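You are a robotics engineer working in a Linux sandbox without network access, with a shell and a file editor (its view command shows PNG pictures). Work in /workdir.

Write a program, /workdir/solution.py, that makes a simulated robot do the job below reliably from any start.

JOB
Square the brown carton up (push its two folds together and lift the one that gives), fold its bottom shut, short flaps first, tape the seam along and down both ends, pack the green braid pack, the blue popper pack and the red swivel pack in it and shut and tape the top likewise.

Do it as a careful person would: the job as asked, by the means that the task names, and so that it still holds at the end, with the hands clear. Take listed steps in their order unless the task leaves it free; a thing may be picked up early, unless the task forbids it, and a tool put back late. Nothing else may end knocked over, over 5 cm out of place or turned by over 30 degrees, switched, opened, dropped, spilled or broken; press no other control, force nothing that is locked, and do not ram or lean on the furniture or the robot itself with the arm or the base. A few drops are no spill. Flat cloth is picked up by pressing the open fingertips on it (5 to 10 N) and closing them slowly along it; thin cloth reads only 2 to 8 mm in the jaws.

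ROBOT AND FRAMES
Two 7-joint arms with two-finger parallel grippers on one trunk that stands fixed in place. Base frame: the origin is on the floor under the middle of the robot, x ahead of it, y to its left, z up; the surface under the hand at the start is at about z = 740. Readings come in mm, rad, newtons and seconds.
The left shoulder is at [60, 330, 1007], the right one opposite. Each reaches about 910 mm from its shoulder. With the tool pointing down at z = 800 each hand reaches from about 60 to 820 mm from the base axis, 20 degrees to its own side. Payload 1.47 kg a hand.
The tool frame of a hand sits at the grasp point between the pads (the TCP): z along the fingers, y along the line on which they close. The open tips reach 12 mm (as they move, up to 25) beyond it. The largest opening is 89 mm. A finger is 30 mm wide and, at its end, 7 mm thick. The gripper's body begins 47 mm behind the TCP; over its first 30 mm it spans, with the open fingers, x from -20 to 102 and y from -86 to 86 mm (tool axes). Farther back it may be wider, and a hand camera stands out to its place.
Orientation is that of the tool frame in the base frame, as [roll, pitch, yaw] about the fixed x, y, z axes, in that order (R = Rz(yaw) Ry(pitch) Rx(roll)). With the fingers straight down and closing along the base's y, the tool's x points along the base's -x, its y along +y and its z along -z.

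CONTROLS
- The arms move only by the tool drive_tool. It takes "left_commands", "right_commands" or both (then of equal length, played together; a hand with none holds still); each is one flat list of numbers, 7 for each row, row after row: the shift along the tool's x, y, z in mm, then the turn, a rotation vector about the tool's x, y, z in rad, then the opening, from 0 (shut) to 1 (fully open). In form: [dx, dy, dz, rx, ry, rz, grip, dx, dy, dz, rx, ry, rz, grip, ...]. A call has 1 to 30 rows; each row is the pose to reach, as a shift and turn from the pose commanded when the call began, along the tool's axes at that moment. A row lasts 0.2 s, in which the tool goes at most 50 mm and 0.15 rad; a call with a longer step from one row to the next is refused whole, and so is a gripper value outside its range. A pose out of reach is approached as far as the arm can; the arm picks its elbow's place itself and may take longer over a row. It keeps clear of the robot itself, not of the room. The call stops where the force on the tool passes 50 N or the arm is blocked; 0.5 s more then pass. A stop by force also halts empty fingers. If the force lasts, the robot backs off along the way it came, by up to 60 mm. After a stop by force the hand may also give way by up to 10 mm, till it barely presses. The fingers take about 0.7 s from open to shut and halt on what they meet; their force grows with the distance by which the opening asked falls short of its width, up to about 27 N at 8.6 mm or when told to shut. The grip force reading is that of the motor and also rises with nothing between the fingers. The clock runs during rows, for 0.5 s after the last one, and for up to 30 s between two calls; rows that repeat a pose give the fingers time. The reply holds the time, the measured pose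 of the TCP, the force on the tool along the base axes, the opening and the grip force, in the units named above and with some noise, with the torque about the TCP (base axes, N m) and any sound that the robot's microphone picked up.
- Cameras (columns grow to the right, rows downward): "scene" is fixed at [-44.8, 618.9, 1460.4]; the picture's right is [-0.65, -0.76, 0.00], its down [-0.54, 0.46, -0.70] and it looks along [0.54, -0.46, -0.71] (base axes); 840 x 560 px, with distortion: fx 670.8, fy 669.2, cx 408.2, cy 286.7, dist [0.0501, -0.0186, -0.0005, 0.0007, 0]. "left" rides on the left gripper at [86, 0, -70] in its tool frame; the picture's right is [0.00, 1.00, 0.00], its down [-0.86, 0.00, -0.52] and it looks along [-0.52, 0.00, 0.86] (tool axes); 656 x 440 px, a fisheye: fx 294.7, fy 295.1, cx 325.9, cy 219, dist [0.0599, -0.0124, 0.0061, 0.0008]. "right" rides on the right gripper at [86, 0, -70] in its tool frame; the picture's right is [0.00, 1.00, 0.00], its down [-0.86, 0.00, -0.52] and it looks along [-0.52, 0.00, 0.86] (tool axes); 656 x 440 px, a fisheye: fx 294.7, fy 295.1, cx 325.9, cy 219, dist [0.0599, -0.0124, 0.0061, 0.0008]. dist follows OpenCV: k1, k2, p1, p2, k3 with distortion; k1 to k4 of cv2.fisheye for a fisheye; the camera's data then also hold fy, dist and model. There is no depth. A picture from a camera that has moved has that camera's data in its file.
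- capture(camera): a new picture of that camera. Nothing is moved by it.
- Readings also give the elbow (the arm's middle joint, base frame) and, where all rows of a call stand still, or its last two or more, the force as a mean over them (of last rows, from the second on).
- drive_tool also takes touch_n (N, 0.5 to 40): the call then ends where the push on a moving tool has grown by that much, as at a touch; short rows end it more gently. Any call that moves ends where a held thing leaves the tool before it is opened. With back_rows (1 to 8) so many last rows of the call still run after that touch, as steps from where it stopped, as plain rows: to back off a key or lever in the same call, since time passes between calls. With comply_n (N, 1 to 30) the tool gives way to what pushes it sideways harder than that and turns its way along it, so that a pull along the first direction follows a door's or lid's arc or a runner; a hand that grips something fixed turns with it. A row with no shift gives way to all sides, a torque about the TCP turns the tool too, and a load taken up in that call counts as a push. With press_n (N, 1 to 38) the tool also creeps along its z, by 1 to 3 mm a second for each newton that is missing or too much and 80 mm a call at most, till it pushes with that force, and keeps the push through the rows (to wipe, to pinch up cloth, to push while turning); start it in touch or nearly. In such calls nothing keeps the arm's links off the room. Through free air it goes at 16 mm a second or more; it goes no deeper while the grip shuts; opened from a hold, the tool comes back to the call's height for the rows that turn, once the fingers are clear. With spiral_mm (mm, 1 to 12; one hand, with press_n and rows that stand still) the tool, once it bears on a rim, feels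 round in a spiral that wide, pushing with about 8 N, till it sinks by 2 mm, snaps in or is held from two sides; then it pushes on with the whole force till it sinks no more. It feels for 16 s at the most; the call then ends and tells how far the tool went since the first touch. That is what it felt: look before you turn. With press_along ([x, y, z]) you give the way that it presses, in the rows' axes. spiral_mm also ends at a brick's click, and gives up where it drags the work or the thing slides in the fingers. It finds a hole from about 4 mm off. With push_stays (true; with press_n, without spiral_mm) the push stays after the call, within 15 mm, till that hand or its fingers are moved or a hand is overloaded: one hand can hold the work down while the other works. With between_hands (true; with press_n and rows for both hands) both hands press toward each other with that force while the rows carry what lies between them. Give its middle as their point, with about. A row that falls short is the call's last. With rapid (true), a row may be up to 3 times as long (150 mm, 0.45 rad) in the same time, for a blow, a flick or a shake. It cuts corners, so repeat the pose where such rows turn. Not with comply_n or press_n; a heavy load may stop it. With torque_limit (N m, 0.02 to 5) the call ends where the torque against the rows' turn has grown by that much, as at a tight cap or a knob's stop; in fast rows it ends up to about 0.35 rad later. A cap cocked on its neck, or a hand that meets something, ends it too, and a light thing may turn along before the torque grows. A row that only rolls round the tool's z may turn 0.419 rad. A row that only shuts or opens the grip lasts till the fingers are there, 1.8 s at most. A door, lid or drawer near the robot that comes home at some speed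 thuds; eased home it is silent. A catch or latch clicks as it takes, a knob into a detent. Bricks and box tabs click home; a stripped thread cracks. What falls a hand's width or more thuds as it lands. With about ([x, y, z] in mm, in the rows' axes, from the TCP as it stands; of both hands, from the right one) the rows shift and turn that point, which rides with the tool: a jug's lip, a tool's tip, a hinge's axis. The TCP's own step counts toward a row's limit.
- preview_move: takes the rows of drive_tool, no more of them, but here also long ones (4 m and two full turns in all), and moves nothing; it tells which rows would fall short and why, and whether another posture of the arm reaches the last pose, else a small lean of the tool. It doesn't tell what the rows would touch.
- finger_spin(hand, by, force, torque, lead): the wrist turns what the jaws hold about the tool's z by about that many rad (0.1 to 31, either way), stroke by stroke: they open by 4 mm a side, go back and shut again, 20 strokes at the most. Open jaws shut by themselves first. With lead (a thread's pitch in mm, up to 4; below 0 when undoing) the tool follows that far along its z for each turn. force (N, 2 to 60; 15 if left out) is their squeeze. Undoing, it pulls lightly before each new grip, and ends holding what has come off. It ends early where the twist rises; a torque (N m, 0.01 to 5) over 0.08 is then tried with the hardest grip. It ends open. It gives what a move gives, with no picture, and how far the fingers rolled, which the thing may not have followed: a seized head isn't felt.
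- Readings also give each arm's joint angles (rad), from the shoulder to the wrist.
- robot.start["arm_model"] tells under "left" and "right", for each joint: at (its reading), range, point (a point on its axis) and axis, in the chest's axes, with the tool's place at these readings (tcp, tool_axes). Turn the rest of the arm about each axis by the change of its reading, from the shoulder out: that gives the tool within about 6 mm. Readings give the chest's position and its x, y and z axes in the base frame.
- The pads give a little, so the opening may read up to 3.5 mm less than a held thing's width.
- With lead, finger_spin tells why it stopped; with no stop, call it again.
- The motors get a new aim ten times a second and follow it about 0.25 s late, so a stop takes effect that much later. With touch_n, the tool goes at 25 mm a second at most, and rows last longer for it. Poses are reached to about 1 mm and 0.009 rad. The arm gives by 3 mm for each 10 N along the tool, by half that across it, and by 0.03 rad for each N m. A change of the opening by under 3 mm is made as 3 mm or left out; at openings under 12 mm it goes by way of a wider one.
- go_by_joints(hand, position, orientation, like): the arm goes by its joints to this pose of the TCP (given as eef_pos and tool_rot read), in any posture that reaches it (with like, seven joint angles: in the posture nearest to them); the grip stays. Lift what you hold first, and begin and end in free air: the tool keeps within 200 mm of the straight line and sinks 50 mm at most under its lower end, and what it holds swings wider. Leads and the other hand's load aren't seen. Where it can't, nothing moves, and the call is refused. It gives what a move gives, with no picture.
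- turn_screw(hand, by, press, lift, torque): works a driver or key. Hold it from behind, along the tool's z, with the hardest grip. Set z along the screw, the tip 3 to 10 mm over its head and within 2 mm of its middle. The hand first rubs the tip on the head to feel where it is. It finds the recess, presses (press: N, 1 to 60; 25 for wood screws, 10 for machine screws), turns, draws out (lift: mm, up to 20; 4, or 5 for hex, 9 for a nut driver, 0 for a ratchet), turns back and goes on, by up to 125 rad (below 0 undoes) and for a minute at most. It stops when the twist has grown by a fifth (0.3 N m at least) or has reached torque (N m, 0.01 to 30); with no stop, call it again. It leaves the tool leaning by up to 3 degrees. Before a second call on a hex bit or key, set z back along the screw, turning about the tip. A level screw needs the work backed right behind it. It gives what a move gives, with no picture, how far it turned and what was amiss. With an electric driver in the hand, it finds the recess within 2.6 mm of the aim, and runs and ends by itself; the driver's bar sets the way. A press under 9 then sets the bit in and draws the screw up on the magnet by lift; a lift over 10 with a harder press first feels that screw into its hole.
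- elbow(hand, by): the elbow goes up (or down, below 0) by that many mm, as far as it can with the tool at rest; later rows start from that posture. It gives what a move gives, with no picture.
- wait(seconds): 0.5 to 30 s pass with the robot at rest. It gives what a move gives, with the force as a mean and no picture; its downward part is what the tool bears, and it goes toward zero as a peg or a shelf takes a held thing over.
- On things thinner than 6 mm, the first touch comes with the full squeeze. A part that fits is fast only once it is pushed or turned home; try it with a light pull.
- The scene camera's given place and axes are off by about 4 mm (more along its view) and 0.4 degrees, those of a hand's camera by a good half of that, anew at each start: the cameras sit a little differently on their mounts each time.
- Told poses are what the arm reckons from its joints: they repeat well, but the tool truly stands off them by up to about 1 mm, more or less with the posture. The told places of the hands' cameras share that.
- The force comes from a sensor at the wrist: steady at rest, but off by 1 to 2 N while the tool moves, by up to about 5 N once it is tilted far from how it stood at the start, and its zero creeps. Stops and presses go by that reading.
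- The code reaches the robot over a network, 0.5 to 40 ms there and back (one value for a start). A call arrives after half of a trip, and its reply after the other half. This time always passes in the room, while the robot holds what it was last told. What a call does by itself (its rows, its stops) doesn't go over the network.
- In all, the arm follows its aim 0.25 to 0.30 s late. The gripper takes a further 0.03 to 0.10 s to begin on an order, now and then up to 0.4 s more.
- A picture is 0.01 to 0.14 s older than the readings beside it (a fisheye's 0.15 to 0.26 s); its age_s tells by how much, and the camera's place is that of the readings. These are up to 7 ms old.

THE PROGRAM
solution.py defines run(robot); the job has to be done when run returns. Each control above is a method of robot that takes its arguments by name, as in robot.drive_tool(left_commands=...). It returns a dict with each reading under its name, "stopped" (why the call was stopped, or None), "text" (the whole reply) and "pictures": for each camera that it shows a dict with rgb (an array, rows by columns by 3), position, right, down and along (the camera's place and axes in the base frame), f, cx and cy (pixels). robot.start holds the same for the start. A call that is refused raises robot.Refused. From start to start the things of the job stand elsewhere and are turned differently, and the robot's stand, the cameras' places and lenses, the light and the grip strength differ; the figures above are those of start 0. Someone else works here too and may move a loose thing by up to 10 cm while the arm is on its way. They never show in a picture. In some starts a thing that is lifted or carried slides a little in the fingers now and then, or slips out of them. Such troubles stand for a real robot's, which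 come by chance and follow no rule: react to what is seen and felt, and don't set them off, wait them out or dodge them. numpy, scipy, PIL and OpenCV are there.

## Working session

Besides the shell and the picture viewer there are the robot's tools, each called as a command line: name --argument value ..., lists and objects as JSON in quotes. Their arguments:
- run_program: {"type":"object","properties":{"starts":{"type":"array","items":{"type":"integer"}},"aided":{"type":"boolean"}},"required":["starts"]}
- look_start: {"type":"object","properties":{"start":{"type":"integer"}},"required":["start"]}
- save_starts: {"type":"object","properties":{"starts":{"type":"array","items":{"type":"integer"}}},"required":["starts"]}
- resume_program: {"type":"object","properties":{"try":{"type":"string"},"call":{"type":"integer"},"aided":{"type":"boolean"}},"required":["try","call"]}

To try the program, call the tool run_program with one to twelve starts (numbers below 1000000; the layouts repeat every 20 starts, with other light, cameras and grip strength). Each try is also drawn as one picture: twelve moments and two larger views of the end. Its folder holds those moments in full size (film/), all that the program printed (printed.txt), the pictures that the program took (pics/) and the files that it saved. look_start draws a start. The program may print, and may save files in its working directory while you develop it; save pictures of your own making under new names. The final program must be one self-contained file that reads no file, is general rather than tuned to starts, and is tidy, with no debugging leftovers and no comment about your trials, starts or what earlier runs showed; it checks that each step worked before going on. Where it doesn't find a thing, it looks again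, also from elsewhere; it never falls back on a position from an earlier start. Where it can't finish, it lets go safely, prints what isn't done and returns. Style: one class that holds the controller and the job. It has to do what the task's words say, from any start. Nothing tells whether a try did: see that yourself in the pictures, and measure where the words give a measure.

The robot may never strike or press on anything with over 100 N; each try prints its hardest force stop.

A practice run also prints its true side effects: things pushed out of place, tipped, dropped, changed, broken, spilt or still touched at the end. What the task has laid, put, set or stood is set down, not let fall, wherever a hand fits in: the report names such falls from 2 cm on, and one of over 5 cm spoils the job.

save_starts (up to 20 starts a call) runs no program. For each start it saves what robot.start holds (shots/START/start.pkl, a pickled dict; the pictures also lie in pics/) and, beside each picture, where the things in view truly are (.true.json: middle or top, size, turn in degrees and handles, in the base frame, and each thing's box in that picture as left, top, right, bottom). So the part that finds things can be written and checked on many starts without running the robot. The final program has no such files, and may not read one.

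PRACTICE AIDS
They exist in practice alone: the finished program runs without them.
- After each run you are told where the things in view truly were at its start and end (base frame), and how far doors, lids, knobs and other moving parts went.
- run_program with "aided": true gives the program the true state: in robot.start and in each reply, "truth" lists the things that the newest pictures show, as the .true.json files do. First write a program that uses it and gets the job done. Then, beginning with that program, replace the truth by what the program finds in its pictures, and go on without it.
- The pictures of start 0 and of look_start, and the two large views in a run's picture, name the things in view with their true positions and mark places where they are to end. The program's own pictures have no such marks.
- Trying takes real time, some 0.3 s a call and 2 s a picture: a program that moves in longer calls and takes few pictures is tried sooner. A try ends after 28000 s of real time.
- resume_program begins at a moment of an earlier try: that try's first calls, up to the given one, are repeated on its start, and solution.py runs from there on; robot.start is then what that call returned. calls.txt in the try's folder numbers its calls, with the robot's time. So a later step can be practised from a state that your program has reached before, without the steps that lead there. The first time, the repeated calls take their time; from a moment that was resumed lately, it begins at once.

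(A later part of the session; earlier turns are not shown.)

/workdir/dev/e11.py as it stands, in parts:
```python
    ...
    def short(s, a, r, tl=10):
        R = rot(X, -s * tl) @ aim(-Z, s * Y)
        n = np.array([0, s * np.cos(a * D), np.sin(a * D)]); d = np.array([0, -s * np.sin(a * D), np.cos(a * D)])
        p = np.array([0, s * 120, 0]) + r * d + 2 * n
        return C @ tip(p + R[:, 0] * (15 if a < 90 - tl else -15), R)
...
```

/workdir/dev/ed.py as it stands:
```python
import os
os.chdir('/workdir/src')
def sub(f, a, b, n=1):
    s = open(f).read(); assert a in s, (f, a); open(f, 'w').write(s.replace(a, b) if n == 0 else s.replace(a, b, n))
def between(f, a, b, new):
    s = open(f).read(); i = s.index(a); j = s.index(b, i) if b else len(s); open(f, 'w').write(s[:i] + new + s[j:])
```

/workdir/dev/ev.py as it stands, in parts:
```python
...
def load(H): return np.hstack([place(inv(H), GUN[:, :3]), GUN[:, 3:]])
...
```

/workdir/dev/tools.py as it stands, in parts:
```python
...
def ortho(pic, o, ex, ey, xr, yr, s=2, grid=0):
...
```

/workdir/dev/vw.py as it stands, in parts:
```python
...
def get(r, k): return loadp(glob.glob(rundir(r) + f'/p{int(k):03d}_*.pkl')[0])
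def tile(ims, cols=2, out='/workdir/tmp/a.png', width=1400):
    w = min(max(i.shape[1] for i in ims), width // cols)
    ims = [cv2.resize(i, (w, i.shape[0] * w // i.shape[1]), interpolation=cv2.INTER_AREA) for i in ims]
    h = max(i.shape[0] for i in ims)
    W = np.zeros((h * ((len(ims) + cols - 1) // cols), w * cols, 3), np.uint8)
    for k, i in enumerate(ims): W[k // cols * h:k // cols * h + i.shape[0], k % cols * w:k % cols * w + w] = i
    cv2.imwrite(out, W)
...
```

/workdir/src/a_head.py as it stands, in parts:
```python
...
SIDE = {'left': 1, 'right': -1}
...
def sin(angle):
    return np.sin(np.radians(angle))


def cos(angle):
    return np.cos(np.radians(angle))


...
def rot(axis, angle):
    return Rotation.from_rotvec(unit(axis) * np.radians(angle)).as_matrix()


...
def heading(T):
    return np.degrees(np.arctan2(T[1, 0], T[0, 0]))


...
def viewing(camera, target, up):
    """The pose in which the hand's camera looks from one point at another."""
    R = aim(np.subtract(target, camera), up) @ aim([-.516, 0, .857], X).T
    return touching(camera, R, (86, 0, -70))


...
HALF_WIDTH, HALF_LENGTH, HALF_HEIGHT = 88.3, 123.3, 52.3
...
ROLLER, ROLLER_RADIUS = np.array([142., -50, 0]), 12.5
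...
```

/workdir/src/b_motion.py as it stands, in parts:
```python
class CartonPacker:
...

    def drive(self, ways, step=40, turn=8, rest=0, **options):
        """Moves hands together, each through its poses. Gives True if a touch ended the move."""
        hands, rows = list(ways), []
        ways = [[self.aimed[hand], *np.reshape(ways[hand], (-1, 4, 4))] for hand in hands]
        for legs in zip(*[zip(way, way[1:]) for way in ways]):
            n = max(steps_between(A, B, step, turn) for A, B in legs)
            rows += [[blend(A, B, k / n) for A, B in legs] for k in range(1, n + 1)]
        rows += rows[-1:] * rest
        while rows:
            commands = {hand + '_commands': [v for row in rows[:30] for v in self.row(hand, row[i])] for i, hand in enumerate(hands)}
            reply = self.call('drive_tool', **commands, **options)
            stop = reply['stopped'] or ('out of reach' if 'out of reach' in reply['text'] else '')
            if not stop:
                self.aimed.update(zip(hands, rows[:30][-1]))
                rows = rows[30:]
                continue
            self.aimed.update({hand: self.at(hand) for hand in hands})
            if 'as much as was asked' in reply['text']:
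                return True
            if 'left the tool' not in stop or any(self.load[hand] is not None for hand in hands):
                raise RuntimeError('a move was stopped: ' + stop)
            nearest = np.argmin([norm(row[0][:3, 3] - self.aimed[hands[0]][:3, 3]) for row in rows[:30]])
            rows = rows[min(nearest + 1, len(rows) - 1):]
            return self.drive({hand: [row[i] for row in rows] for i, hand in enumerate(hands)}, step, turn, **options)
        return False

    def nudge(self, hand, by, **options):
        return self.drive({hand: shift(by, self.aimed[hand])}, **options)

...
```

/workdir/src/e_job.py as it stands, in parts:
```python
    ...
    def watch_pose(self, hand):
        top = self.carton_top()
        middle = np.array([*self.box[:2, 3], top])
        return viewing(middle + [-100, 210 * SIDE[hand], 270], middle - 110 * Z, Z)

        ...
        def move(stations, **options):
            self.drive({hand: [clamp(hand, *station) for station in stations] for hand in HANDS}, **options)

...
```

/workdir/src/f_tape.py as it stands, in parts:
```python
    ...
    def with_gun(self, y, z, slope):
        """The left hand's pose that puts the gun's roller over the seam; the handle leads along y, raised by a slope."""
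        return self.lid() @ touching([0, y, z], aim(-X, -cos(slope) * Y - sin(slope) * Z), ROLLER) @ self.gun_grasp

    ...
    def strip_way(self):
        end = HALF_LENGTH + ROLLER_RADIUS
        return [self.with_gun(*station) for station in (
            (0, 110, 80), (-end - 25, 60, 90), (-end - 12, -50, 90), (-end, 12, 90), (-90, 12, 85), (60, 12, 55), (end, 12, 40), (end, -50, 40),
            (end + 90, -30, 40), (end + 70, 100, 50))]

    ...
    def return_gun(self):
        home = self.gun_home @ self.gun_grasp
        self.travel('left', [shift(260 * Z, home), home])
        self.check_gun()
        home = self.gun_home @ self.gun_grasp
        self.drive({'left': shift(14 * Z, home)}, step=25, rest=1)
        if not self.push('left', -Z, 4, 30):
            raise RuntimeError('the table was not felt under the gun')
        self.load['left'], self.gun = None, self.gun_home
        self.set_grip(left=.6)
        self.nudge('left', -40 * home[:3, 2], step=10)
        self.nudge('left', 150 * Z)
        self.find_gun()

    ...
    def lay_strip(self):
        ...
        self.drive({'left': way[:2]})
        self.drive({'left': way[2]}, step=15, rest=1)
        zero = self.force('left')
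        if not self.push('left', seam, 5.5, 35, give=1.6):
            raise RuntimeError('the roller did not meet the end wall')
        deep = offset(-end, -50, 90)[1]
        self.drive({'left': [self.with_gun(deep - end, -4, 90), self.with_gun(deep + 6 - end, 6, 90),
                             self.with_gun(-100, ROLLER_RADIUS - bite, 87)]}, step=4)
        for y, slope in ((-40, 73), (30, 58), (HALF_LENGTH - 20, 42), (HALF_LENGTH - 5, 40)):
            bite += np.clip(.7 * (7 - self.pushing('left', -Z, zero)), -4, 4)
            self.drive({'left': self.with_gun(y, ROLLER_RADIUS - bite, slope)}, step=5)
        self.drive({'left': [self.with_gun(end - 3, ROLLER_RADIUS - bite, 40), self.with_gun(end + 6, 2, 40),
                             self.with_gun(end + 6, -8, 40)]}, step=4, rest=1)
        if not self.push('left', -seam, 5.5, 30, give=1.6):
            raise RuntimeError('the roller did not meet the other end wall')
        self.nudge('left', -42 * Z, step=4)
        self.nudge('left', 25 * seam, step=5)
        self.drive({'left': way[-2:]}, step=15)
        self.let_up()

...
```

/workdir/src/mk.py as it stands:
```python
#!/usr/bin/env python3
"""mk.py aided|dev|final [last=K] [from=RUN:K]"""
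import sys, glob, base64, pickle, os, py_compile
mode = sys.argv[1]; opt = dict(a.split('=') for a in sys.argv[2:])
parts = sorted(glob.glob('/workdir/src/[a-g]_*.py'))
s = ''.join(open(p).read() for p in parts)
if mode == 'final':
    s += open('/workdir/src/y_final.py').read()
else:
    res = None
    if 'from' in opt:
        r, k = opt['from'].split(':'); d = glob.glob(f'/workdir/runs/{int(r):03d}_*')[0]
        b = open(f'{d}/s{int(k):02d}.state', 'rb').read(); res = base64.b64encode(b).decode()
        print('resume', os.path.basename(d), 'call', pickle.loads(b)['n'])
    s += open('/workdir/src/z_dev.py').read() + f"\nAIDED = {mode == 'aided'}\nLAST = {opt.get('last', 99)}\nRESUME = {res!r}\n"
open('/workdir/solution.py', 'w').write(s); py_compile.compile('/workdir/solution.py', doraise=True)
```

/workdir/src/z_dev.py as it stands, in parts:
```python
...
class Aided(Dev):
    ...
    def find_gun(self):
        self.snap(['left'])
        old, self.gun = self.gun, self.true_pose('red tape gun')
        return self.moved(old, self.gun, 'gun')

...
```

```bash
cd /workdir/dev; ./lg | tail -n +18
```

```text
   swung right 3 [92, 22, -69, 85, -140, -64, -42]
   box [442. 110.] -30.0 
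149 278s dr tack/hold_down:692 R[406, 48, 1019] f[-0.4, 1.8, -0.7] o64  
150 282s dr tack/hold_down:693 R[406, 49, 961] f[-0.1, 2.4, 6.4] o64 <w90 89,89,82,82 [367, 153, 876] -30/90> 
151 284s dr tack/hold_down:694 R[407, 49, 952] f[-0.9, 1.2, 12.8] o65 <w90 90,90,90,90 [367, 153, 876] -30/90> 
153 286s dr travel/travel:251 L[501, 219, 1206] f[0.2, 0.3, -3.4] o22 R[407, 49, 952] f[0.2, 2.4, 13.7] o65  
154 287s dr tape/tack:716 L[484, 188, 1132] f[0.0, 0.5, -3.2] o22 R[407, 49, 952] f[0.1, 2.5, 13.6] o65  
155 290s dr tack/push:217 L[483, 188, 1119] f[0.0, 0.3, -1.5] o22 R[407, 49, 952] f[0.2, 2.6, 13.4] o65  heard: rip | stopped in row 8 (left hand): touch
156 291s dr tack/push:224 L[483, 189, 1118] f[0.6, 0.9, 3.4] o22 R[407, 49, 952] f[0.3, 2.5, 13.5] o65  
157 295s dr tape/tack:719 L[531, 271, 1117] f[-0.5, -0.2, 3.2] o22 R[407, 49, 952] f[0.4, 2.6, 13.1] o65  heard: rip, rip
158 296s dr tape/tack:720 L[531, 270, 1131] f[0.1, 0.3, -3.3] o22 R[407, 49, 952] f[0.2, 2.5, 13.6] o65  
159 300s dr tape/tack:721 L[582, 355, 1238] f[-0.2, 0.3, -3.1] o22 R[407, 49, 952] f[-0.1, 2.3, 14.0] o65  heard: snap
160 301s dr tack/let_up:699 R[406, 48, 961] f[-0.3, 1.9, -0.3] o63 <w90 90,90,90,90 [367, 154, 876] -30/90> stopped in row 5 (right hand): the held thing left the tool; the commanded pose is now the measured one
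161 302s dr tack/let_up:699 R[406, 48, 977] f[-0.4, 2.0, -0.9] o63  
162 304s dr tack/let_up:700 R[405, 47, 1087] f[-0.3, 2.1, -0.9] o63  
164 309s dr travel/travel:251 R[352, -80, 1091] f[-0.6, 3.0, -2.0] o63  
   box [442. 111.] -30.0 
166 310s dr lay_strip/set_grip:207 R[352, -80, 1090] f[-0.3, 3.5, -1.9] o63  
   preview right hand would fall short: row 1, 2 (row 1: joint 6, 7 at its end (1 is at the shoulder); short by 64.0 mm and 0.89 rad; another posture of the arm reaches the last pose)
172 316s dr travel/travel:251 R[465, 28, 1083] f[1.7, -0.5, 0.0] o63  
   swung right 4 [2, 33, 41, 65, 12, 101, 71]
   box [442. 111.] -30.0 
174 318s dr lay_strip/hold_down:692 R[465, 28, 1018] f[1.7, -0.5, -0.1] o63  
175 321s dr lay_strip/hold_down:693 R[465, 28, 957] f[1.6, -0.5, -0.1] o63  
176 323s dr lay_strip/hold_down:694 R[465, 30, 953] f[-0.9, -3.9, 19.6] o65 <w90 90,90,90,90 [367, 153, 876] -30/90> 
180 327s dr travel/travel:251 L[440, 114, 1236] f[-0.2, 0.2, -3.8] o22 R[466, 29, 953] f[-0.9, -3.0, 19.7] o65  
   swung left 2 [-21, -45, 27, 124, 51, 60, 149]
   COST 2.2 left [-21, -45, 27, 124, 51, 60, 149]
   gun err [ 0.3  0.8 -0.2] [array([-93.2, -16.8,  -0.3])]
182 329s dr tape/lay_strip:736 L[342, -55, 1184] f[-0.1, 0.2, -4.2] o22 R[466, 29, 953] f[-0.8, -3.0, 19.8] o65  
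183 331s dr tape/lay_strip:737 L[349, -44, 1074] f[-0.1, 0.2, -3.7] o22 R[466, 29, 953] f[-0.7, -3.1, 19.8] o65 <w90 90,90,90,90 [368, 153, 876] -30/90> 
184 333s dr lay_strip/push:217 L[356, -33, 1074] f[-0.3, -0.1, -3.6] o22 R[466, 29, 953] f[-0.7, -3.2, 19.8] o65  stopped in row 7 (left hand): touch
185 334s dr lay_strip/push:224 L[357, -30, 1074] f[-2.0, -3.0, -4.0] o22 R[466, 29, 953] f[-0.4, -2.7, 19.5] o65  
186 335s dr lay_strip/push:224 L[359, -28, 1074] f[-2.8, -4.2, -4.2] o22 R[466, 29, 953] f[-0.3, -2.6, 19.7] o65  heard: rip
187 340s dr tape/lay_strip:742 L[377, 6, 1137] f[-0.3, -0.4, 3.2] o22 R[466, 29, 953] f[0.4, -2.7, 19.1] o65  heard: rip, rip, rip
188 345s dr tape/lay_strip:746 L[431, 100, 1137] f[-0.2, -0.7, 3.8] o22 R[466, 29, 953] f[0.0, -3.3, 19.6] o65  heard: rip, rip, rip
189 351s dr tape/lay_strip:746 L[490, 204, 1123] f[-0.3, -0.5, 2.7] o22 R[466, 29, 953] f[-0.1, -3.3, 19.8] o65 <w90 90,90,90,90 [368, 154, 876] -30/90> heard: rip, rip, rip
190 356s dr tape/lay_strip:746 L[551, 309, 1095] f[-1.1, 0.0, 0.6] o22 R[466, 29, 953] f[0.3, -2.9, 19.2] o65  heard: rip, rip, rip, rip
191 358s dr tape/lay_strip:746 L[561, 326, 1089] f[-0.8, -0.2, 2.2] o22 R[466, 29, 953] f[0.3, -3.0, 19.5] o65  
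192 360s dr tape/lay_strip:747 L[573, 347, 1075] f[-0.2, -0.1, -3.5] o22 R[466, 29, 953] f[0.1, -3.0, 19.5] o65  
193 362s dr lay_strip/push:217 L[568, 339, 1075] f[-0.2, -0.1, -3.5] o22 R[466, 29, 953] f[0.0, -3.2, 19.6] o65  heard: rip | stopped in row 6 (left hand): touch
194 363s dr lay_strip/push:224 L[566, 337, 1076] f[2.3, 3.9, -2.0] o22 R[466, 29, 953] f[0.1, -3.2, 19.6] o65  
195 366s dr tape/lay_strip:751 L[571, 351, 1053] f[11.4, 18.6, 26.0] o26 R[464, 30, 953] f[-1.7, -3.5, 20.0] o65 <w90 90,90,90,90 [366, 153, 876] -30/90> 
196 367s dr tape/lay_strip:752 L[579, 357, 1040] f[0.8, 2.5, 10.7] o28 R[465, 29, 953] f[-0.5, -3.0, 19.5] o65 <w90 90,90,90,90 [367, 153, 876] -30/90> 
197 372s dr tape/lay_strip:753 L[593, 378, 1198] f[-0.4, 0.2, -3.7] o22 R[465, 29, 953] f[-0.6, -3.3, 19.7] o65  heard: snap
198 374s dr lay_strip/let_up:699 R[464, 28, 962] f[1.8, -0.7, 0.0] o63  stopped in row 5 (right hand): the held thing left the tool; the commanded pose is now the measured one
199 375s dr lay_strip/let_up:699 R[466, 29, 978] f[1.8, -0.5, -0.1] o63  
200 377s dr lay_strip/let_up:700 R[465, 28, 1087] f[1.7, -0.6, -0.5] o63  
206 383s dr travel/travel:251 R[352, -79, 1089] f[-0.2, 3.4, -1.9] o63  
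   swung right 4 [55, -34, -40, 142, -128, -31, 90]
   box [442. 110.] -30.0 
   preview left hand would fall short: row 1, 2 (row 1: joint 7 at its end (1 is at the shoulder); short by 151.0 mm and 1.85 rad; another posture of the arm reaches the last pose)
214 391s dr travel/travel:251 L[409, 424, 1032] f[-0.3, 0.2, -3.8] o22  
   swung left 5 [-54, -63, 32, 161, 62, 47, -53]
   COST 1.4 left [-54, -63, 32, 161, 62, 47, -53]
   gun err [-4.7  0.6 -0.6] [array([-98.6, -16.8,  -1.2])]
216 395s dr tape/return_gun:669 L[415, 426, 788] f[-0.2, 0.0, -4.2] o22  
217 397s dr return_gun/push:217 L[415, 425, 773] f[-0.3, -0.1, -2.9] o22  stopped in row 8 (left hand): touch
218 398s dr return_gun/push:224 L[416, 425, 773] f[-1.1, 0.0, 0.3] o22  
219 399s dr return_gun/set_grip:207 L[416, 425, 772] f[-0.2, 0.3, 0.1] o54  
220 401s dr tape/return_gun:674 L[389, 423, 801] f[0.1, 0.3, 0.0] o54  
221 402s dr tape/return_gun:675 L[390, 422, 951] f[0.2, 0.5, 0.4] o54  
228 408s dr travel/travel:251 L[352, 300, 1090] f[-0.2, -0.3, 0.5] o54  
   swung left 4 [-68, -45, 17, 149, 65, 111, -120]
230 409s dr travel/travel:251 R[352, -80, 1090] f[-0.1, 3.4, -1.9] o63  
   box [442. 110.] -30.0 
== 6 laying it on its side call 232
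233 410s dr carry/set_grip:207 L[352, 300, 1090] f[0.0, -0.1, 0.4] o49 R[352, -80, 1090] f[-0.1, 3.4, -2.0] o49  
   preview left hand would fall short: row 5, 6, 7 (row 5: joint 2, 7 at its end (1 is at the shoulder); short by 2.0 mm and 0.384 rad; another posture of the arm reaches the last pose)
239 416s dr travel/travel:251 L[548, 300, 995] f[0.2, 0.3, 0.5] o49  
   swung left 4 [-35, 8, 22, 110, 39, 76, 25]
   preview right hand would fall short: row 2, 7 (row 2: the arm would meet the robot's body; short by 48.0 mm and 0.157 rad; another posture of the arm reaches the last pose)
245 423s dr travel/travel:251 R[331, -76, 995] f[-1.2, 2.9, -1.3] o49  
   swung right 4 [-11, -40, 37, 143, -135, -33, -70]
   COST 2.7 right [-11, -40, 37, 143, -135, -33, -70]
   box [442. 110.] -30.0 
248 424s dr _run_module_/carry:525 L[522, 260, 882] f[0.1, 0.2, 0.5] o49 R[352, -34, 882] f[-1.6, 3.2, -1.4] o49  
249 426s dr _run_module_/carry:527 L[511, 242, 882] f[2.9, 5.0, -0.2] o49 R[364, -16, 881] f[-4.9, -1.5, 0.2] o49 <w90 90,90,90,90 [367, 153, 877] -30/90> 
250 427s dr _run_module_/carry:531 L[511, 243, 883] f[4.6, 7.5, -0.4] o49 R[365, -15, 881] f[-6.3, -5.2, 1.6] o50 <w90 90,90,90,90 [368, 154, 877] -30/90> 
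251 428s dr _run_module_/carry:534 L[511, 243, 921] f[4.5, 7.9, -0.3] o49 R[364, -15, 919] f[-5.9, -4.1, -1.9] o49 <w90 90,90,90,90 [367, 153, 915] -30/90> 
252 432s dr _run_module_/carry:535 L[448, 259, 921] f[0.7, 9.8, -0.1] o49 R[450, -39, 921] f[1.8, -9.6, -0.8] o49 <w90 90,90,90,90 [444, 110, 1003] 1/179> 
253 434s dr _run_module_/carry:536 L[449, 259, 840] f[0.6, 9.1, 0.0] o49 R[450, -38, 839] f[2.4, -8.7, -1.1] o50 <w90 90,90,90,90 [444, 110, 921] 0/179> 
254 435s dr _run_module_/carry:537 L[450, 259, 834] f[1.4, 8.9, 4.9] o49 R[450, -39, 834] f[2.6, -9.6, 0.1] o50 <w90 90,90,90,90 [445, 110, 916] 0/179> 
255 436s dr _run_module_/carry:538 L[448, 264, 833] f[0.7, 0.2, 0.5] o49 R[448, -44, 832] f[2.5, 0.1, -0.5] o49 <w90 90,90,90,90 [445, 110, 915] 0/180> 
256 437s dr _run_module_/carry:539 L[448, 283, 833] f[0.6, 0.3, 0.6] o49 R[448, -63, 833] f[2.2, 0.2, -0.5] o49  
257 439s dr _run_module_/carry:541 L[442, 328, 984] f[0.4, 0.6, 0.1] o49 R[441, -108, 984] f[0.8, 1.7, -1.0] o49  
263 445s dr travel/travel:251 L[352, 300, 1078] f[0.3, 0.0, 0.5] o49  
   swung left 4 [-35, -43, -4, 152, 57, 91, -112]
   preview right hand would fall short: row 1 (row 1: joint 5, 7 at its end (1 is at the shoulder); short by 32.0 mm and 0.716 rad; another posture of the arm reaches the last pose)
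270 453s dr travel/travel:251 R[352, -80, 1078] f[0.0, 3.5, -1.9] o49  
   swung right 5 [58, -35, -42, 144, -127, -29, 88]
   box [445. 110.] 0.0 
== 7 standing it upright call 272
273 454s dr carry/set_grip:207 L[352, 300, 1078] f[0.0, 0.0, 0.6] o49 R[351, -80, 1078] f[-0.2, 3.5, -1.8] o49  
   preview left hand would fall short: row 5, 6, 7 (row 5: joint 2, 7 at its end (1 is at the shoulder); short by 3.0 mm and 0.332 rad; another posture of the arm reaches the last pose)
279 460s dr travel/travel:251 L[423, 328, 986] f[0.3, 0.3, 0.6] o49  
   swung left 4 [-35, -29, 12, 148, 53, 67, 32]
   COST 1.0 left [-35, -29, 12, 148, 53, 67, 32]
   preview right hand would fall short: row 1, 2, 5, 6, 7 (row 1: joint 7 at its end (1 is at the shoulder); short by 28.0 mm and 0.611 rad; another posture of the arm reaches the last pose)
286 468s dr travel/travel:251 R[423, -108, 985] f[0.0, 2.8, -1.1] o49  
   swung right 5 [-32, -43, 47, 150, 80, 58, 51]
   box [445. 110.] 0.0 
289 469s dr _run_module_/carry:525 L[420, 279, 835] f[-0.2, 0.2, 0.6] o49 R[420, -60, 834] f[-0.3, 3.5, -1.8] o49  
290 471s dr _run_module_/carry:527 L[420, 258, 835] f[0.3, 5.6, 0.8] o49 R[421, -40, 834] f[-1.9, -1.2, -0.6] o49 <w90 90,90,90,90 [445, 109, 916] 0/180> 
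291 472s dr _run_module_/carry:531 L[421, 258, 836] f[0.1, 8.5, 0.6] o49 R[421, -40, 834] f[-2.2, -4.2, 0.4] o50  
292 474s dr _run_module_/carry:534 L[420, 257, 922] f[0.0, 8.7, 0.1] o49 R[421, -40, 920] f[-1.2, -5.2, -2.7] o49 <w90 90,90,90,90 [445, 108, 1002] 0/180> 
293 477s dr _run_module_/carry:535 L[449, 259, 940] f[1.1, 11.3, -0.1] o49 R[450, -39, 939] f[1.9, -10.7, -0.4] o50 <w90 90,90,90,90 [530, 110, 915] 0/90> 
294 480s dr _run_module_/carry:536 L[449, 259, 823] f[0.7, 10.6, -0.2] o49 R[449, -38, 822] f[2.1, -10.3, -0.9] o50 <w90 90,90,90,90 [530, 111, 798] 0/90> 
295 481s dr _run_module_/carry:537 L[449, 260, 817] f[0.9, 11.8, 2.2] o49 R[450, -38, 817] f[2.5, -9.2, 2.5] o50 <w90 90,90,90,90 [530, 111, 792] 0/90> 
296 482s dr _run_module_/carry:538 L[447, 263, 816] f[0.4, 0.1, 1.0] o49 R[447, -43, 816] f[2.4, 0.1, -0.6] o49 <w90 90,90,90,90 [529, 110, 792] 0/90> 
297 483s dr _run_module_/carry:539 L[447, 283, 817] f[0.4, 0.0, 1.0] o49 R[446, -62, 816] f[2.4, 0.3, -0.5] o49  
298 485s dr _run_module_/carry:541 L[441, 327, 1018] f[0.3, 0.3, 0.6] o49 R[442, -108, 1017] f[0.7, 1.4, -0.7] o49 <w90 0,0,1,1 [529, 110, 792] 0/90> 
304 492s dr travel/travel:251 L[351, 300, 1092] f[0.0, 0.0, 0.7] o49  
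   swung left 4 [-32, -44, -7, 151, 56, 91, -110]
311 499s dr travel/travel:251 R[352, -79, 1092] f[-0.2, 3.5, -2.0] o49  
   swung right 5 [54, -33, -39, 142, -128, -32, 90]
   box [442. 110.] 0.0 
```

```bash
cd /workdir/dev; ls ../runs/028_start17 ../runs/028_start17/film | head -70; cat ../runs/028_start17/printed.txt | tail; cat gun.py | head -60
```

```text
../runs/028_start17:
calls.txt
film
film.png
log.txt
p001_left_find_gun.pkl
p002_left_check_gun.pkl
p003_left_check_gun.pkl
p004_right_find_box.pkl
p005_right_find_box.pkl
p006_right_find_box.pkl
p007_left_check_gun.pkl
p008_right_find_box.pkl
p009_left_check_gun.pkl
p010_left_find_gun.pkl
p011_left_find_box.pkl
p012_right_find_box.pkl
p013_left_find_box.pkl
p014_right_find_box.pkl
p015_left_find_box.pkl
p016_right_find_box.pkl
p017_left_find_box.pkl
p018_right_find_box.pkl
p019_left_find_box.pkl
p020_right_find_box.pkl
pics
printed.txt
s05.state
s06.state
s07.state
solution.py

../runs/028_start17/film:
00_248s.png
01_261s.png
02_276s.png
03_312s.png
04_329s.png
05_351s.png
06_372s.png
07_395s.png
08_416s.png
09_463s.png
10_489s.png
11_499s.png

ROLLER = np.array([142., -50, 0])
def grip_in_gun(beta=35, x=-52):
    return pose([x, -17, 3], aim([np.sin(beta * D), 0, -np.cos(beta * D)], X))

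def gun_at(roller, travel, psi):
    gz = np.cross(Z, travel)
    gx = -np.cos(psi * D) * np.asarray(travel) - np.sin(psi * D) * Z
    R = np.column_stack([gx, np.cross(gz, gx), gz])
    return pose(np.asarray(roller) - R @ ROLLER, R)

def gun_err(b, H):
    g = b.truth['red tape gun']; G = b.at('left') @ inv(H)
    log('   gun', g['centre'], 'err in gun', np.round(G[:3, :3].T @ (g['centre'] - G[:3, 3]), 1), 'handle', np.round(G[:3, :3].T @ (g['handles'][0] - G[:3, 3]), 1) if 'handles' in g else None, 'tq', b.last['left_ft_torque'])
```

View /workdir/runs/028_start17/film.png

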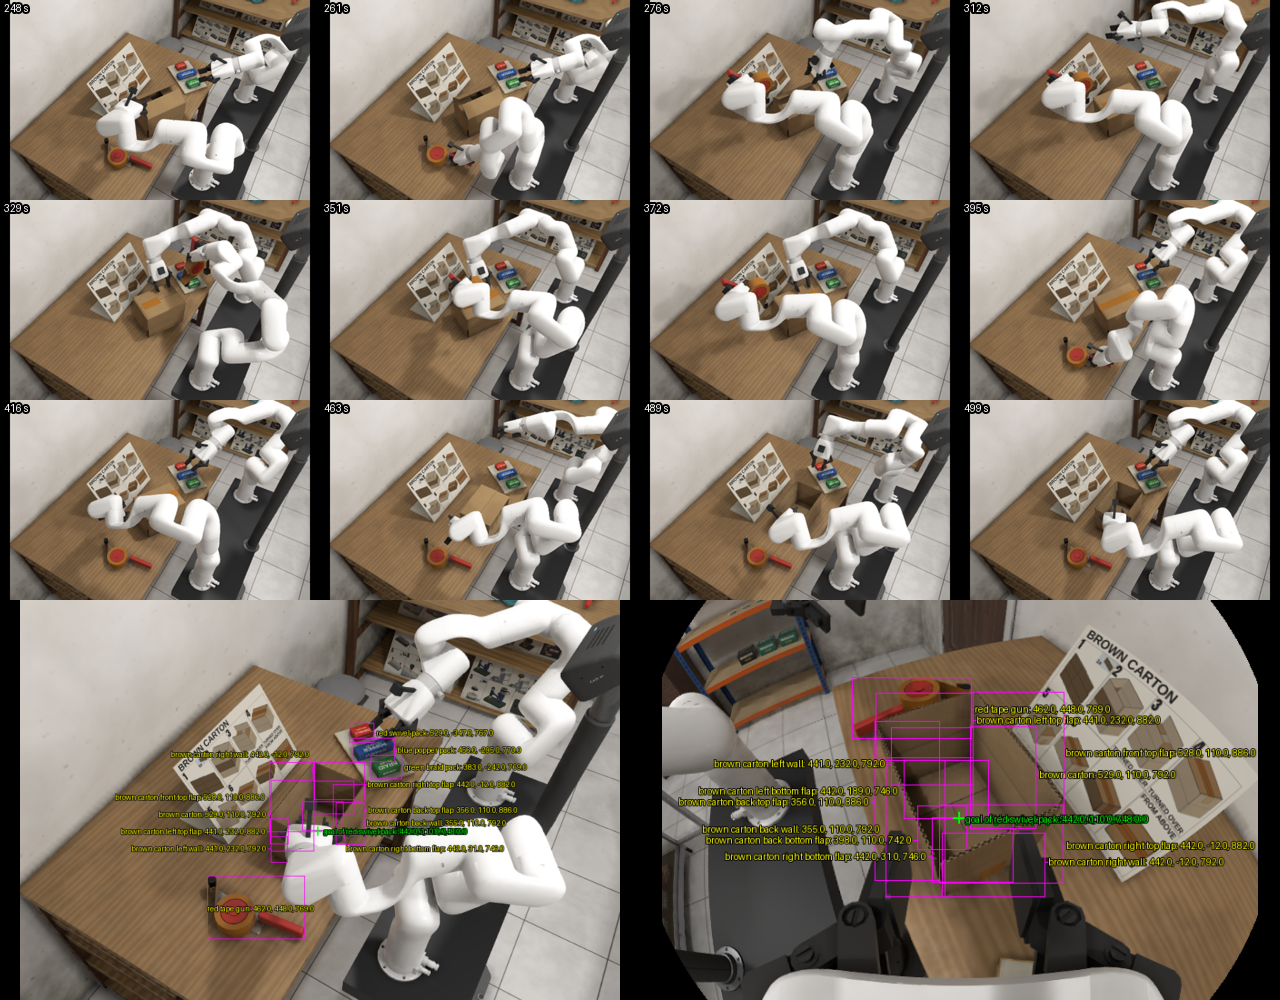

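```bash
cd /workdir/dev; python3 vw.py 2 28:11 12 15 16
```

```text
(no output)
```

View /workdir/tmp/a.png

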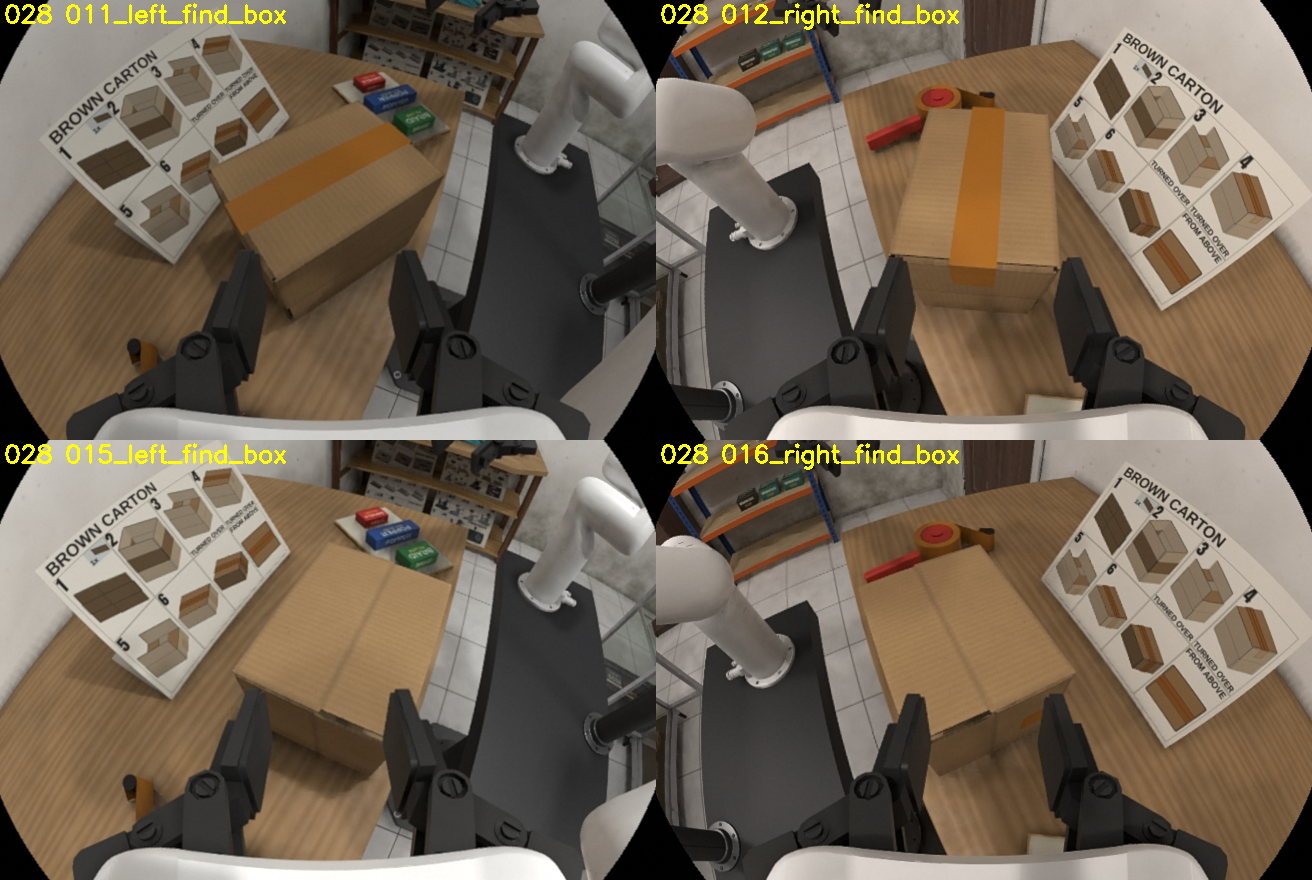

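```bash
cd /workdir/dev; cat tools.py; python3 - <<'E'
from vw import *
from tools import *
import sys
sys.path.insert(0,'/workdir/dev')
for k in (1,10):
    d=get(28,k); print([ (t['name'],t['centre'],t.get('size'),t['yaw']) for t in d['truth'] if 'gun' in t['name']], d['pic']['position'])
E
```

```text
import pickle, glob, sys, cv2, numpy as np
from scipy.spatial.transform import Rotation as Rot
from base import *

def project(pic, P):
    d = np.asarray(P, float) - pic['position']
    x, y, z = d @ pic['right'], d @ pic['down'], d @ pic['along']
    k = pic['dist']
    if pic['model'] == 'fisheye':
        r = np.hypot(x, y) + 1e-9; t = np.arctan2(r, z); t2 = t * t
        s = t * (1 + t2 * (k[0] + t2 * (k[1] + t2 * (k[2] + t2 * k[3])))) / r
        u, v = x * s, y * s
    else:
        x, y = x / z, y / z; r2 = x * x + y * y
        s = 1 + r2 * (k[0] + r2 * (k[1] + r2 * k[4]))
        u = x * s + 2 * k[2] * x * y + k[3] * (r2 + 2 * x * x)
        v = y * s + k[2] * (r2 + 2 * y * y) + 2 * k[3] * x * y
    return np.stack([pic['cx'] + pic['f'] * u, pic['cy'] + pic['fy'] * v], -1)

def ray(pic, uv):
    K = np.array([[pic['f'], 0, pic['cx']], [0, pic['fy'], pic['cy']], [0, 0, 1]])
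    uv = np.asarray(uv, float).reshape(-1, 1, 2)
    n = (cv2.fisheye.undistortPoints(uv, K, np.array(pic['dist'])) if pic['model'] == 'fisheye' else cv2.undistortPoints(uv, K, np.array(pic['dist'])))[:, 0]
    d = n[:, :1] * pic['right'] + n[:, 1:] * pic['down'] + pic['along']
    return d / np.linalg.norm(d, axis=1, keepdims=True)

def tri(obs):
    A = np.zeros((3, 3)); b = np.zeros(3)
    for pic, uv in obs:
        d = ray(pic, uv)[0]; M = np.eye(3) - np.outer(d, d); A += M; b += M @ pic['position']
    return np.linalg.solve(A, b)

def ortho(pic, o, ex, ey, xr, yr, s=2, grid=0):
    xs = np.arange(xr[0], xr[1], 1 / s); ys = np.arange(yr[0], yr[1], 1 / s)
    P = np.asarray(o, float) + xs[None, :, None] * np.asarray(ex) + ys[:, None, None] * np.asarray(ey)
    uv = project(pic, P).astype(np.float32)
    im = cv2.remap(pic['rgb'][..., ::-1].copy(), uv[..., 0], uv[..., 1], cv2.INTER_CUBIC)
    if grid:
        ov = im.copy()
        for x in range(int(np.ceil(xr[0] / grid)) * grid, int(xr[1]), grid):
            c = int((x - xr[0]) * s); cv2.line(ov, (c, 0), (c, im.shape[0]), (255, 255, 0), 1); cv2.putText(im, str(x), (c + 2, 12), 0, .4, (255, 255, 255), 1); cv2.putText(ov, str(x), (c + 2, 12), 0, .4, (255, 255, 255), 1)
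        for y in range(int(np.ceil(yr[0] / grid)) * grid, int(yr[1]), grid):
            c = int((y - yr[0]) * s); cv2.line(ov, (0, c), (im.shape[1], c), (255, 255, 0), 1); cv2.putText(im, str(y), (2, c - 2), 0, .4, (255, 255, 255), 1); cv2.putText(ov, str(y), (2, c - 2), 0, .4, (255, 255, 255), 1)
        im = cv2.addWeighted(im, .75, ov, .25, 0)
    return im

def lastrun(k=-1):
    return sorted(glob.glob('/workdir/runs/*'))[k]

def load(run=None):
    return [dict(pickle.load(open(f, 'rb')), name=f.split('/')[-1][:-4]) for f in sorted(glob.glob((run or lastrun()) + '/p*.pkl'))]

def tile(ims, cols=2, out='/workdir/tmp/a.png'):
    h = max(i.shape[0] for i in ims); w = max(i.shape[1] for i in ims)
    W = np.zeros((h * ((len(ims) + cols - 1) // cols), w * cols, 3), np.uint8)
    for k, i in enumerate(ims):
        W[k // cols * h:k // cols * h + i.shape[0], k % cols * w:k % cols * w + i.shape[1]] = i
    cv2.imwrite(out, W)

if __name__ == '__main__':
    ps = load()
    sel = [int(a) for a in sys.argv[2:]] or range(1, len(ps) + 1)
    cols = int(sys.argv[1]) if len(sys.argv) > 1 else 2
    ims = []
    for k in sel:
        im = ps[k - 1]['pic']['rgb'][..., ::-1].copy()
        w = 656 if cols <= 2 else 1500 // cols
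        im = cv2.resize(im, (w, w * 440 // 656), interpolation=cv2.INTER_AREA)
        cv2.putText(im, ps[k - 1]['name'], (4, 16), 0, .55, (0, 255, 255), 2); ims.append(im)
    tile(ims, cols)
[('red tape gun', [460.0, 447.0, 769.0], [307.0, 125.0, 58.0], 7.0)] [ 425.8  427.3 1012.6]
[('red tape gun', [462.0, 448.0, 769.0], [307.0, 125.0, 58.0], 7.0)] [ 405.3  425.2 1061.6]
```

```bash
cd /workdir/dev; python3 - <<'E'
import vw, tools, numpy as np, cv2
ims=[]
for r,k in ((28,1),(28,10)):
    d=vw.get(r,k); g=[t for t in d['truth'] if 'gun' in t['name']][0]; a=np.radians(g['yaw'])
    ex=np.array([np.cos(a),np.sin(a),0]); ey=np.array([-np.sin(a),np.cos(a),0])
    ims.append(tools.ortho(d['pic'],np.array(g['centre'])+[0,0,24],ex,-ey,(-30,200),(-90,90),3,20))
vw.tile(ims,2)
E
```

```text
(no output)
```

View /workdir/tmp/a.png

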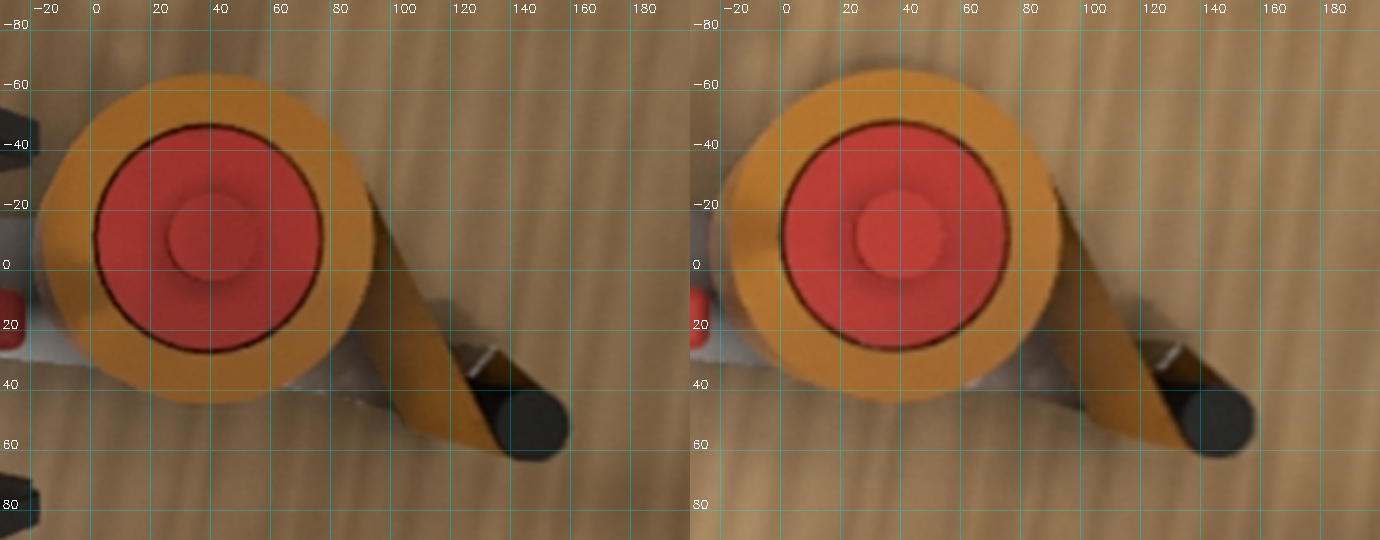

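```bash
cd /workdir/dev; python3 - <<'E'
from ed import *
sub('f_tape.py', """(60, 12, 55), (end, 12, 40), (end, -50, 40),
            (end + 90, -30, 40), (end + 70, 100, 50))]""", """(60, 12, 48), (end, 12, 28), (end, -50, 28),
            (end + 80, -10, 35), (end + 70, 100, 50))]""")
sub('f_tape.py', "((-40, 73), (30, 58), (HALF_LENGTH - 20, 42), (HALF_LENGTH - 5, 40))", "((-40, 72), (30, 55), (HALF_LENGTH - 25, 36), (HALF_LENGTH - 5, 30))")
sub('f_tape.py', """self.with_gun(end - 3, ROLLER_RADIUS - bite, 40), self.with_gun(end + 6, 2, 40),
                             self.with_gun(end + 6, -8, 40)]""", """self.with_gun(end - 3, ROLLER_RADIUS - bite, 28), self.with_gun(end + 6, 2, 28),
                             self.with_gun(end + 6, -8, 28)]""")
sub('e_job.py', "return viewing(middle + [-100, 210 * SIDE[hand], 270], middle - 110 * Z, Z)", "turn = rot(Z, heading(self.box) * (hand == 'left'))\n        return viewing(middle + turn @ [-100, 210 * SIDE[hand], 270], middle - 110 * Z, Z)")
E
cd ../src; ./mk.py aided from=22:5 last=10
```

```text
resume 022_start17 call 120
```

resume_program --try "022_start17" --call 120 --aided true

```text
start 17: the program ran to its end; ended at 399 s after 103 calls; force stops 0; side effects: none; picture: runs/029_start17/film.png
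truly, at the start (base frame, mm): brown carton middle [460.0, 193.0, 742.0], turned -82.0 degrees; green braid pack middle [383.0, -242.0, 769.0], turned 54.0 degrees; brown carton inside top [416.0, 188.0, 828.0], turned -82.0 degrees; blue popper pack middle [456.0, -295.0, 770.0], turned 54.0 degrees; red swivel pack middle [529.0, -347.0, 767.0], turned 54.0 degrees; order board middle [456.0, -295.0, 747.0], turned 54.0 degrees; brown carton right bottom flap middle [398.0, -22.0, 745.0], turned to -0.0 degrees (shut 90.0, open 0.0); brown carton left wall middle [455.0, 228.0, 749.0], turned to 2.0 degrees (shut 90.0, open 0.0); brown carton left bottom flap middle [366.0, 216.0, 749.0], turned to 0.0 degrees (shut 90.0, open 0.0); brown carton front bottom flap middle [367.0, 181.0, 742.0], turned to 0.0 degrees (shut 90.0, open 0.0); brown carton right wall middle [487.0, -10.0, 745.0], turned to 2.0 degrees (shut 90.0, open 0.0); brown carton back bottom flap middle [389.0, 13.0, 752.0], turned to 0.0 degrees (shut 90.0, open 0.0); brown carton left top flap middle [544.0, 240.0, 749.0], turned to 0.0 degrees (shut 90.0, open 0.0); brown carton back wall middle [482.0, 25.0, 752.0], turned to 178.0 degrees (shut 90.0, open 0.0); brown carton front top flap middle [553.0, 206.0, 742.0], turned to 0.0 degrees (shut 90.0, open 0.0); brown carton back top flap middle [575.0, 38.0, 752.0], turned to 0.0 degrees (shut 90.0, open 0.0)
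truly, at the end (base frame, mm): brown carton middle [365.0, 152.0, 876.0], turned -120.0 degrees; green braid pack middle [383.0, -242.0, 769.0], turned 54.0 degrees; brown carton inside top [441.0, 109.0, 921.0], turned -120.0 degrees; blue popper pack middle [456.0, -295.0, 770.0], turned 54.0 degrees; red swivel pack middle [529.0, -347.0, 767.0], turned 54.0 degrees; red tape gun middle [461.0, 446.0, 769.0], turned 7.0 degrees; brown carton right bottom flap middle [402.0, 41.0, 923.0], turned to 90.0 degrees (shut 90.0, open 0.0); brown carton right wall middle [381.0, 3.0, 876.0], turned to 89.9 degrees (shut 90.0, open 0.0); brown carton left wall middle [501.0, 215.0, 876.0], turned to 89.9 degrees (shut 90.0, open 0.0); brown carton left bottom flap middle [480.0, 177.0, 923.0], turned to 90.0 degrees (shut 90.0, open 0.0); brown carton left top flap middle [501.0, 215.0, 787.0], turned to -0.0 degrees (shut 90.0, open 0.0); brown carton back bottom flap middle [479.0, 87.0, 927.0], turned to 90.3 degrees (shut 90.0, open 0.0); brown carton front bottom flap middle [403.0, 130.0, 927.0], turned to 90.2 degrees (shut 90.0, open 0.0); brown carton front top flap middle [366.0, 152.0, 783.0], turned to 0.7 degrees (shut 90.0, open 0.0); brown carton back wall middle [516.0, 66.0, 876.0], turned to 90.1 degrees (shut 90.0, open 0.0); brown carton right top flap middle [380.0, 3.0, 787.0], turned to -0.0 degrees (shut 90.0, open 0.0)
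truly, parts that move: brown carton right bottom flap turns from 90 (shut) to 0 (open) degrees: -0 at the start, -0 to 90 on the way, 90 at the end; brown carton left wall turns from 90 (shut) to 0 (open) degrees: 2 at the start, 2 to 89.9 on the way, 89.9 at the end; brown carton left bottom flap turns from 90 (shut) to 0 (open) degrees: 0 at the start, 0 to 90 on the way, 90 at the end; brown carton front bottom flap turns from 90 (shut) to 0 (open) degrees: 0 at the start, 0 to 90.3 on the way, 90.2 at the end; brown carton right wall turns from 90 (shut) to 0 (open) degrees: 2 at the start, 2 to 89.9 on the way, 89.9 at the end; brown carton back bottom flap turns from 90 (shut) to 0 (open) degrees: 0 at the start, 0 to 90.3 on the way, 90.3 at the end; brown carton left top flap turns from 90 (shut) to 0 (open) degrees: 0 at the start, 0 to 0 on the way, -0 at the end; brown carton back wall turns from 90 (shut) to 0 (open) degrees: 178 at the start, 90.1 to 178 on the way, 90.1 at the end
FAILED taping the bottom a move was stopped: out of reach
```

```bash
cd /workdir/dev; ./lg | grep -v preview | awk '/lay_strip:74[67]|lay_strip:75|lay_strip\/push/ {print} /== 8/ {f=1} f {print}'
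```

```text
184 330s dr lay_strip/push:217 L[355, -33, 1072] f[-0.9, -1.0, -3.5] o22 R[465, 28, 953] f[-0.7, -3.7, 19.8] o65  stopped in row 8 (left hand): touch
185 332s dr lay_strip/push:224 L[358, -29, 1072] f[-2.5, -3.3, -3.3] o22 R[465, 28, 953] f[-0.6, -3.7, 19.8] o65  heard: rip
186 332s dr lay_strip/push:224 L[359, -28, 1072] f[-2.7, -4.1, -3.5] o22 R[465, 29, 953] f[0.0, -2.9, 19.6] o65 <w90 90,90,90,90 [368, 154, 876] -30/90> 
188 343s dr tape/lay_strip:747 L[434, 102, 1135] f[-0.6, -0.5, 3.2] o22 R[465, 29, 953] f[-0.1, -3.2, 19.6] o65  heard: rip, rip, rip
189 348s dr tape/lay_strip:747 L[496, 211, 1117] f[-0.8, -0.3, 1.8] o22 R[466, 29, 953] f[0.0, -3.2, 19.5] o65  heard: rip, rip, rip, rip
190 354s dr tape/lay_strip:747 L[558, 317, 1080] f[-0.3, -0.1, 0.0] o22 R[466, 29, 953] f[0.0, -3.3, 19.6] o65  heard: rip, rip, rip
191 356s dr tape/lay_strip:747 L[574, 346, 1063] f[-0.2, 0.1, 2.4] o22 R[466, 29, 953] f[0.0, -3.4, 19.7] o65  heard: rip
193 361s dr lay_strip/push:217 L[584, 362, 1044] f[0.0, 0.6, -3.0] o22 R[466, 29, 953] f[-0.1, -3.4, 20.0] o65  heard: rip | stopped in row 6 (left hand): touch
194 362s dr lay_strip/push:224 L[582, 361, 1045] f[2.8, 4.6, -2.4] o22 R[466, 29, 953] f[-0.1, -3.4, 19.7] o65  
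195 365s dr tape/lay_strip:752 L[582, 359, 1002] f[1.2, 2.3, -2.6] o22 R[465, 28, 953] f[-0.9, -5.6, 20.0] o66 <w90 90,90,90,90 [366, 151, 876] -30/90> heard: rip
196 366s dr tape/lay_strip:753 L[593, 378, 1002] f[-0.4, 0.0, -3.6] o22 R[465, 28, 953] f[-0.9, -5.6, 20.1] o66  
197 370s dr tape/lay_strip:754 L[593, 377, 1198] f[-0.2, -0.1, -3.8] o22 R[465, 28, 953] f[-0.8, -5.6, 20.1] o66  heard: snap
```

```bash
cd /workdir/dev; ./lg | tail -22; grep -n "drive_tool\|go_by" ../runs/029_start17/calls.txt | tail -3 | cut -c1-300
```

```text
196 366s dr tape/lay_strip:753 L[593, 378, 1002] f[-0.4, 0.0, -3.6] o22 R[465, 28, 953] f[-0.9, -5.6, 20.1] o66  
197 370s dr tape/lay_strip:754 L[593, 377, 1198] f[-0.2, -0.1, -3.8] o22 R[465, 28, 953] f[-0.8, -5.6, 20.1] o66  heard: snap
198 372s dr lay_strip/let_up:700 R[464, 28, 962] f[1.7, -0.4, -0.1] o63 <w90 90,90,90,90 [365, 152, 876] -30/90> stopped in row 5 (right hand): the held thing left the tool; the commanded pose is now the measured one
199 373s dr lay_strip/let_up:700 R[466, 27, 978] f[1.8, -0.3, -0.1] o63  
200 375s dr lay_strip/let_up:701 R[465, 28, 1087] f[1.7, -0.3, -0.3] o63  
206 380s dr travel/travel:251 R[352, -80, 1090] f[-0.2, 3.4, -1.9] o63  
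   swung right 4 [55, -33, -40, 142, -128, -32, 90]
   box [440. 109.] -30.0 
   preview left hand would fall short: row 1, 2 (row 1: joint 7 at its end (1 is at the shoulder); short by 150.0 mm and 1.85 rad; another posture of the arm reaches the last pose)
214 388s dr travel/travel:251 L[411, 423, 1033] f[-0.3, 0.2, -4.3] o22  
   swung left 5 [-54, -62, 32, 161, 63, 47, -54]
   COST 1.4 left [-54, -62, 32, 161, 63, 47, -54]
   gun err [-0.5  0.7 -1.3] [array([-93.4, -17.2,   1.4])]
216 391s dr tape/return_gun:670 L[412, 422, 787] f[-0.3, 0.2, -4.0] o22  
217 393s dr return_gun/push:217 L[411, 422, 773] f[-0.5, 0.0, -4.0] o22  stopped in row 7 (left hand): touch
218 394s dr return_gun/push:224 L[412, 423, 772] f[0.4, -0.3, 1.0] o22  
219 394s dr return_gun/push:224 L[412, 422, 772] f[0.0, 0.2, 0.5] o22  
220 396s dr return_gun/set_grip:207 L[412, 422, 771] f[-0.2, 0.2, 0.1] o54  
221 398s dr tape/return_gun:675 L[384, 420, 800] f[-0.2, 0.0, 0.1] o54  
222 399s dr tape/return_gun:676 L[385, 421, 900] f[-0.1, 0.0, 0.0] o54  left hand out of reach, approached as far as the arm can: row 3 (row 3: joint 1, 7 at its end (1 is at the shoulder); short by 13.0 mm and 0.017 rad)
FAILED taping the bottom a move was stopped: out of reach
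FAILED taping the bottom a move was stopped: out of reach
220:220 395.8 s drive_tool
221:221 397.6 s drive_tool
222:222 398.9 s drive_tool
```

```bash
cd /workdir/dev; python3 - <<'E'
from ed import *
sub('b_motion.py', """    def drive(self, ways, step=40, turn=8, rest=0, **options):
        \"\"\"Moves hands together, each through its poses. Gives True if a touch ended the move.\"\"\"""",
"""    def drive(self, ways, step=40, turn=8, rest=0, loose=False, **options):
        \"\"\"Moves hands together, each through its poses; a loose move may fall short. Gives True if a touch ended it.\"\"\"""")
sub('b_motion.py', """                return True
            if 'left the tool' not in stop""", """                return True
            if loose and stop == 'out of reach':
                break
            if 'left the tool' not in stop""")
sub('b_motion.py', "step, turn, **options)\n        return False", "step, turn, 0, loose, **options)\n        return False")
sub('f_tape.py', "self.nudge('left', 150 * Z)\n        self.find_gun()", "self.nudge('left', 150 * Z + 25 * home[:3, 2], loose=True)\n        self.find_gun()")
E
cd ../src; ./mk.py aided from=28:7 last=10; python3 -c "
import pickle,numpy as np
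s=pickle.load(open('/workdir/shots/0/start.pkl','rb')); print(np.degrees(s['arm_model']['left']['range']).round())"
```

```text
resume 028_start17 call 272
[[-175.  175.]
 [-116.  118.]
 [-175.  175.]
 [  -3.  181.]
 [-175.  175.]
 [ -95.  178.]
 [-175.  175.]]
```

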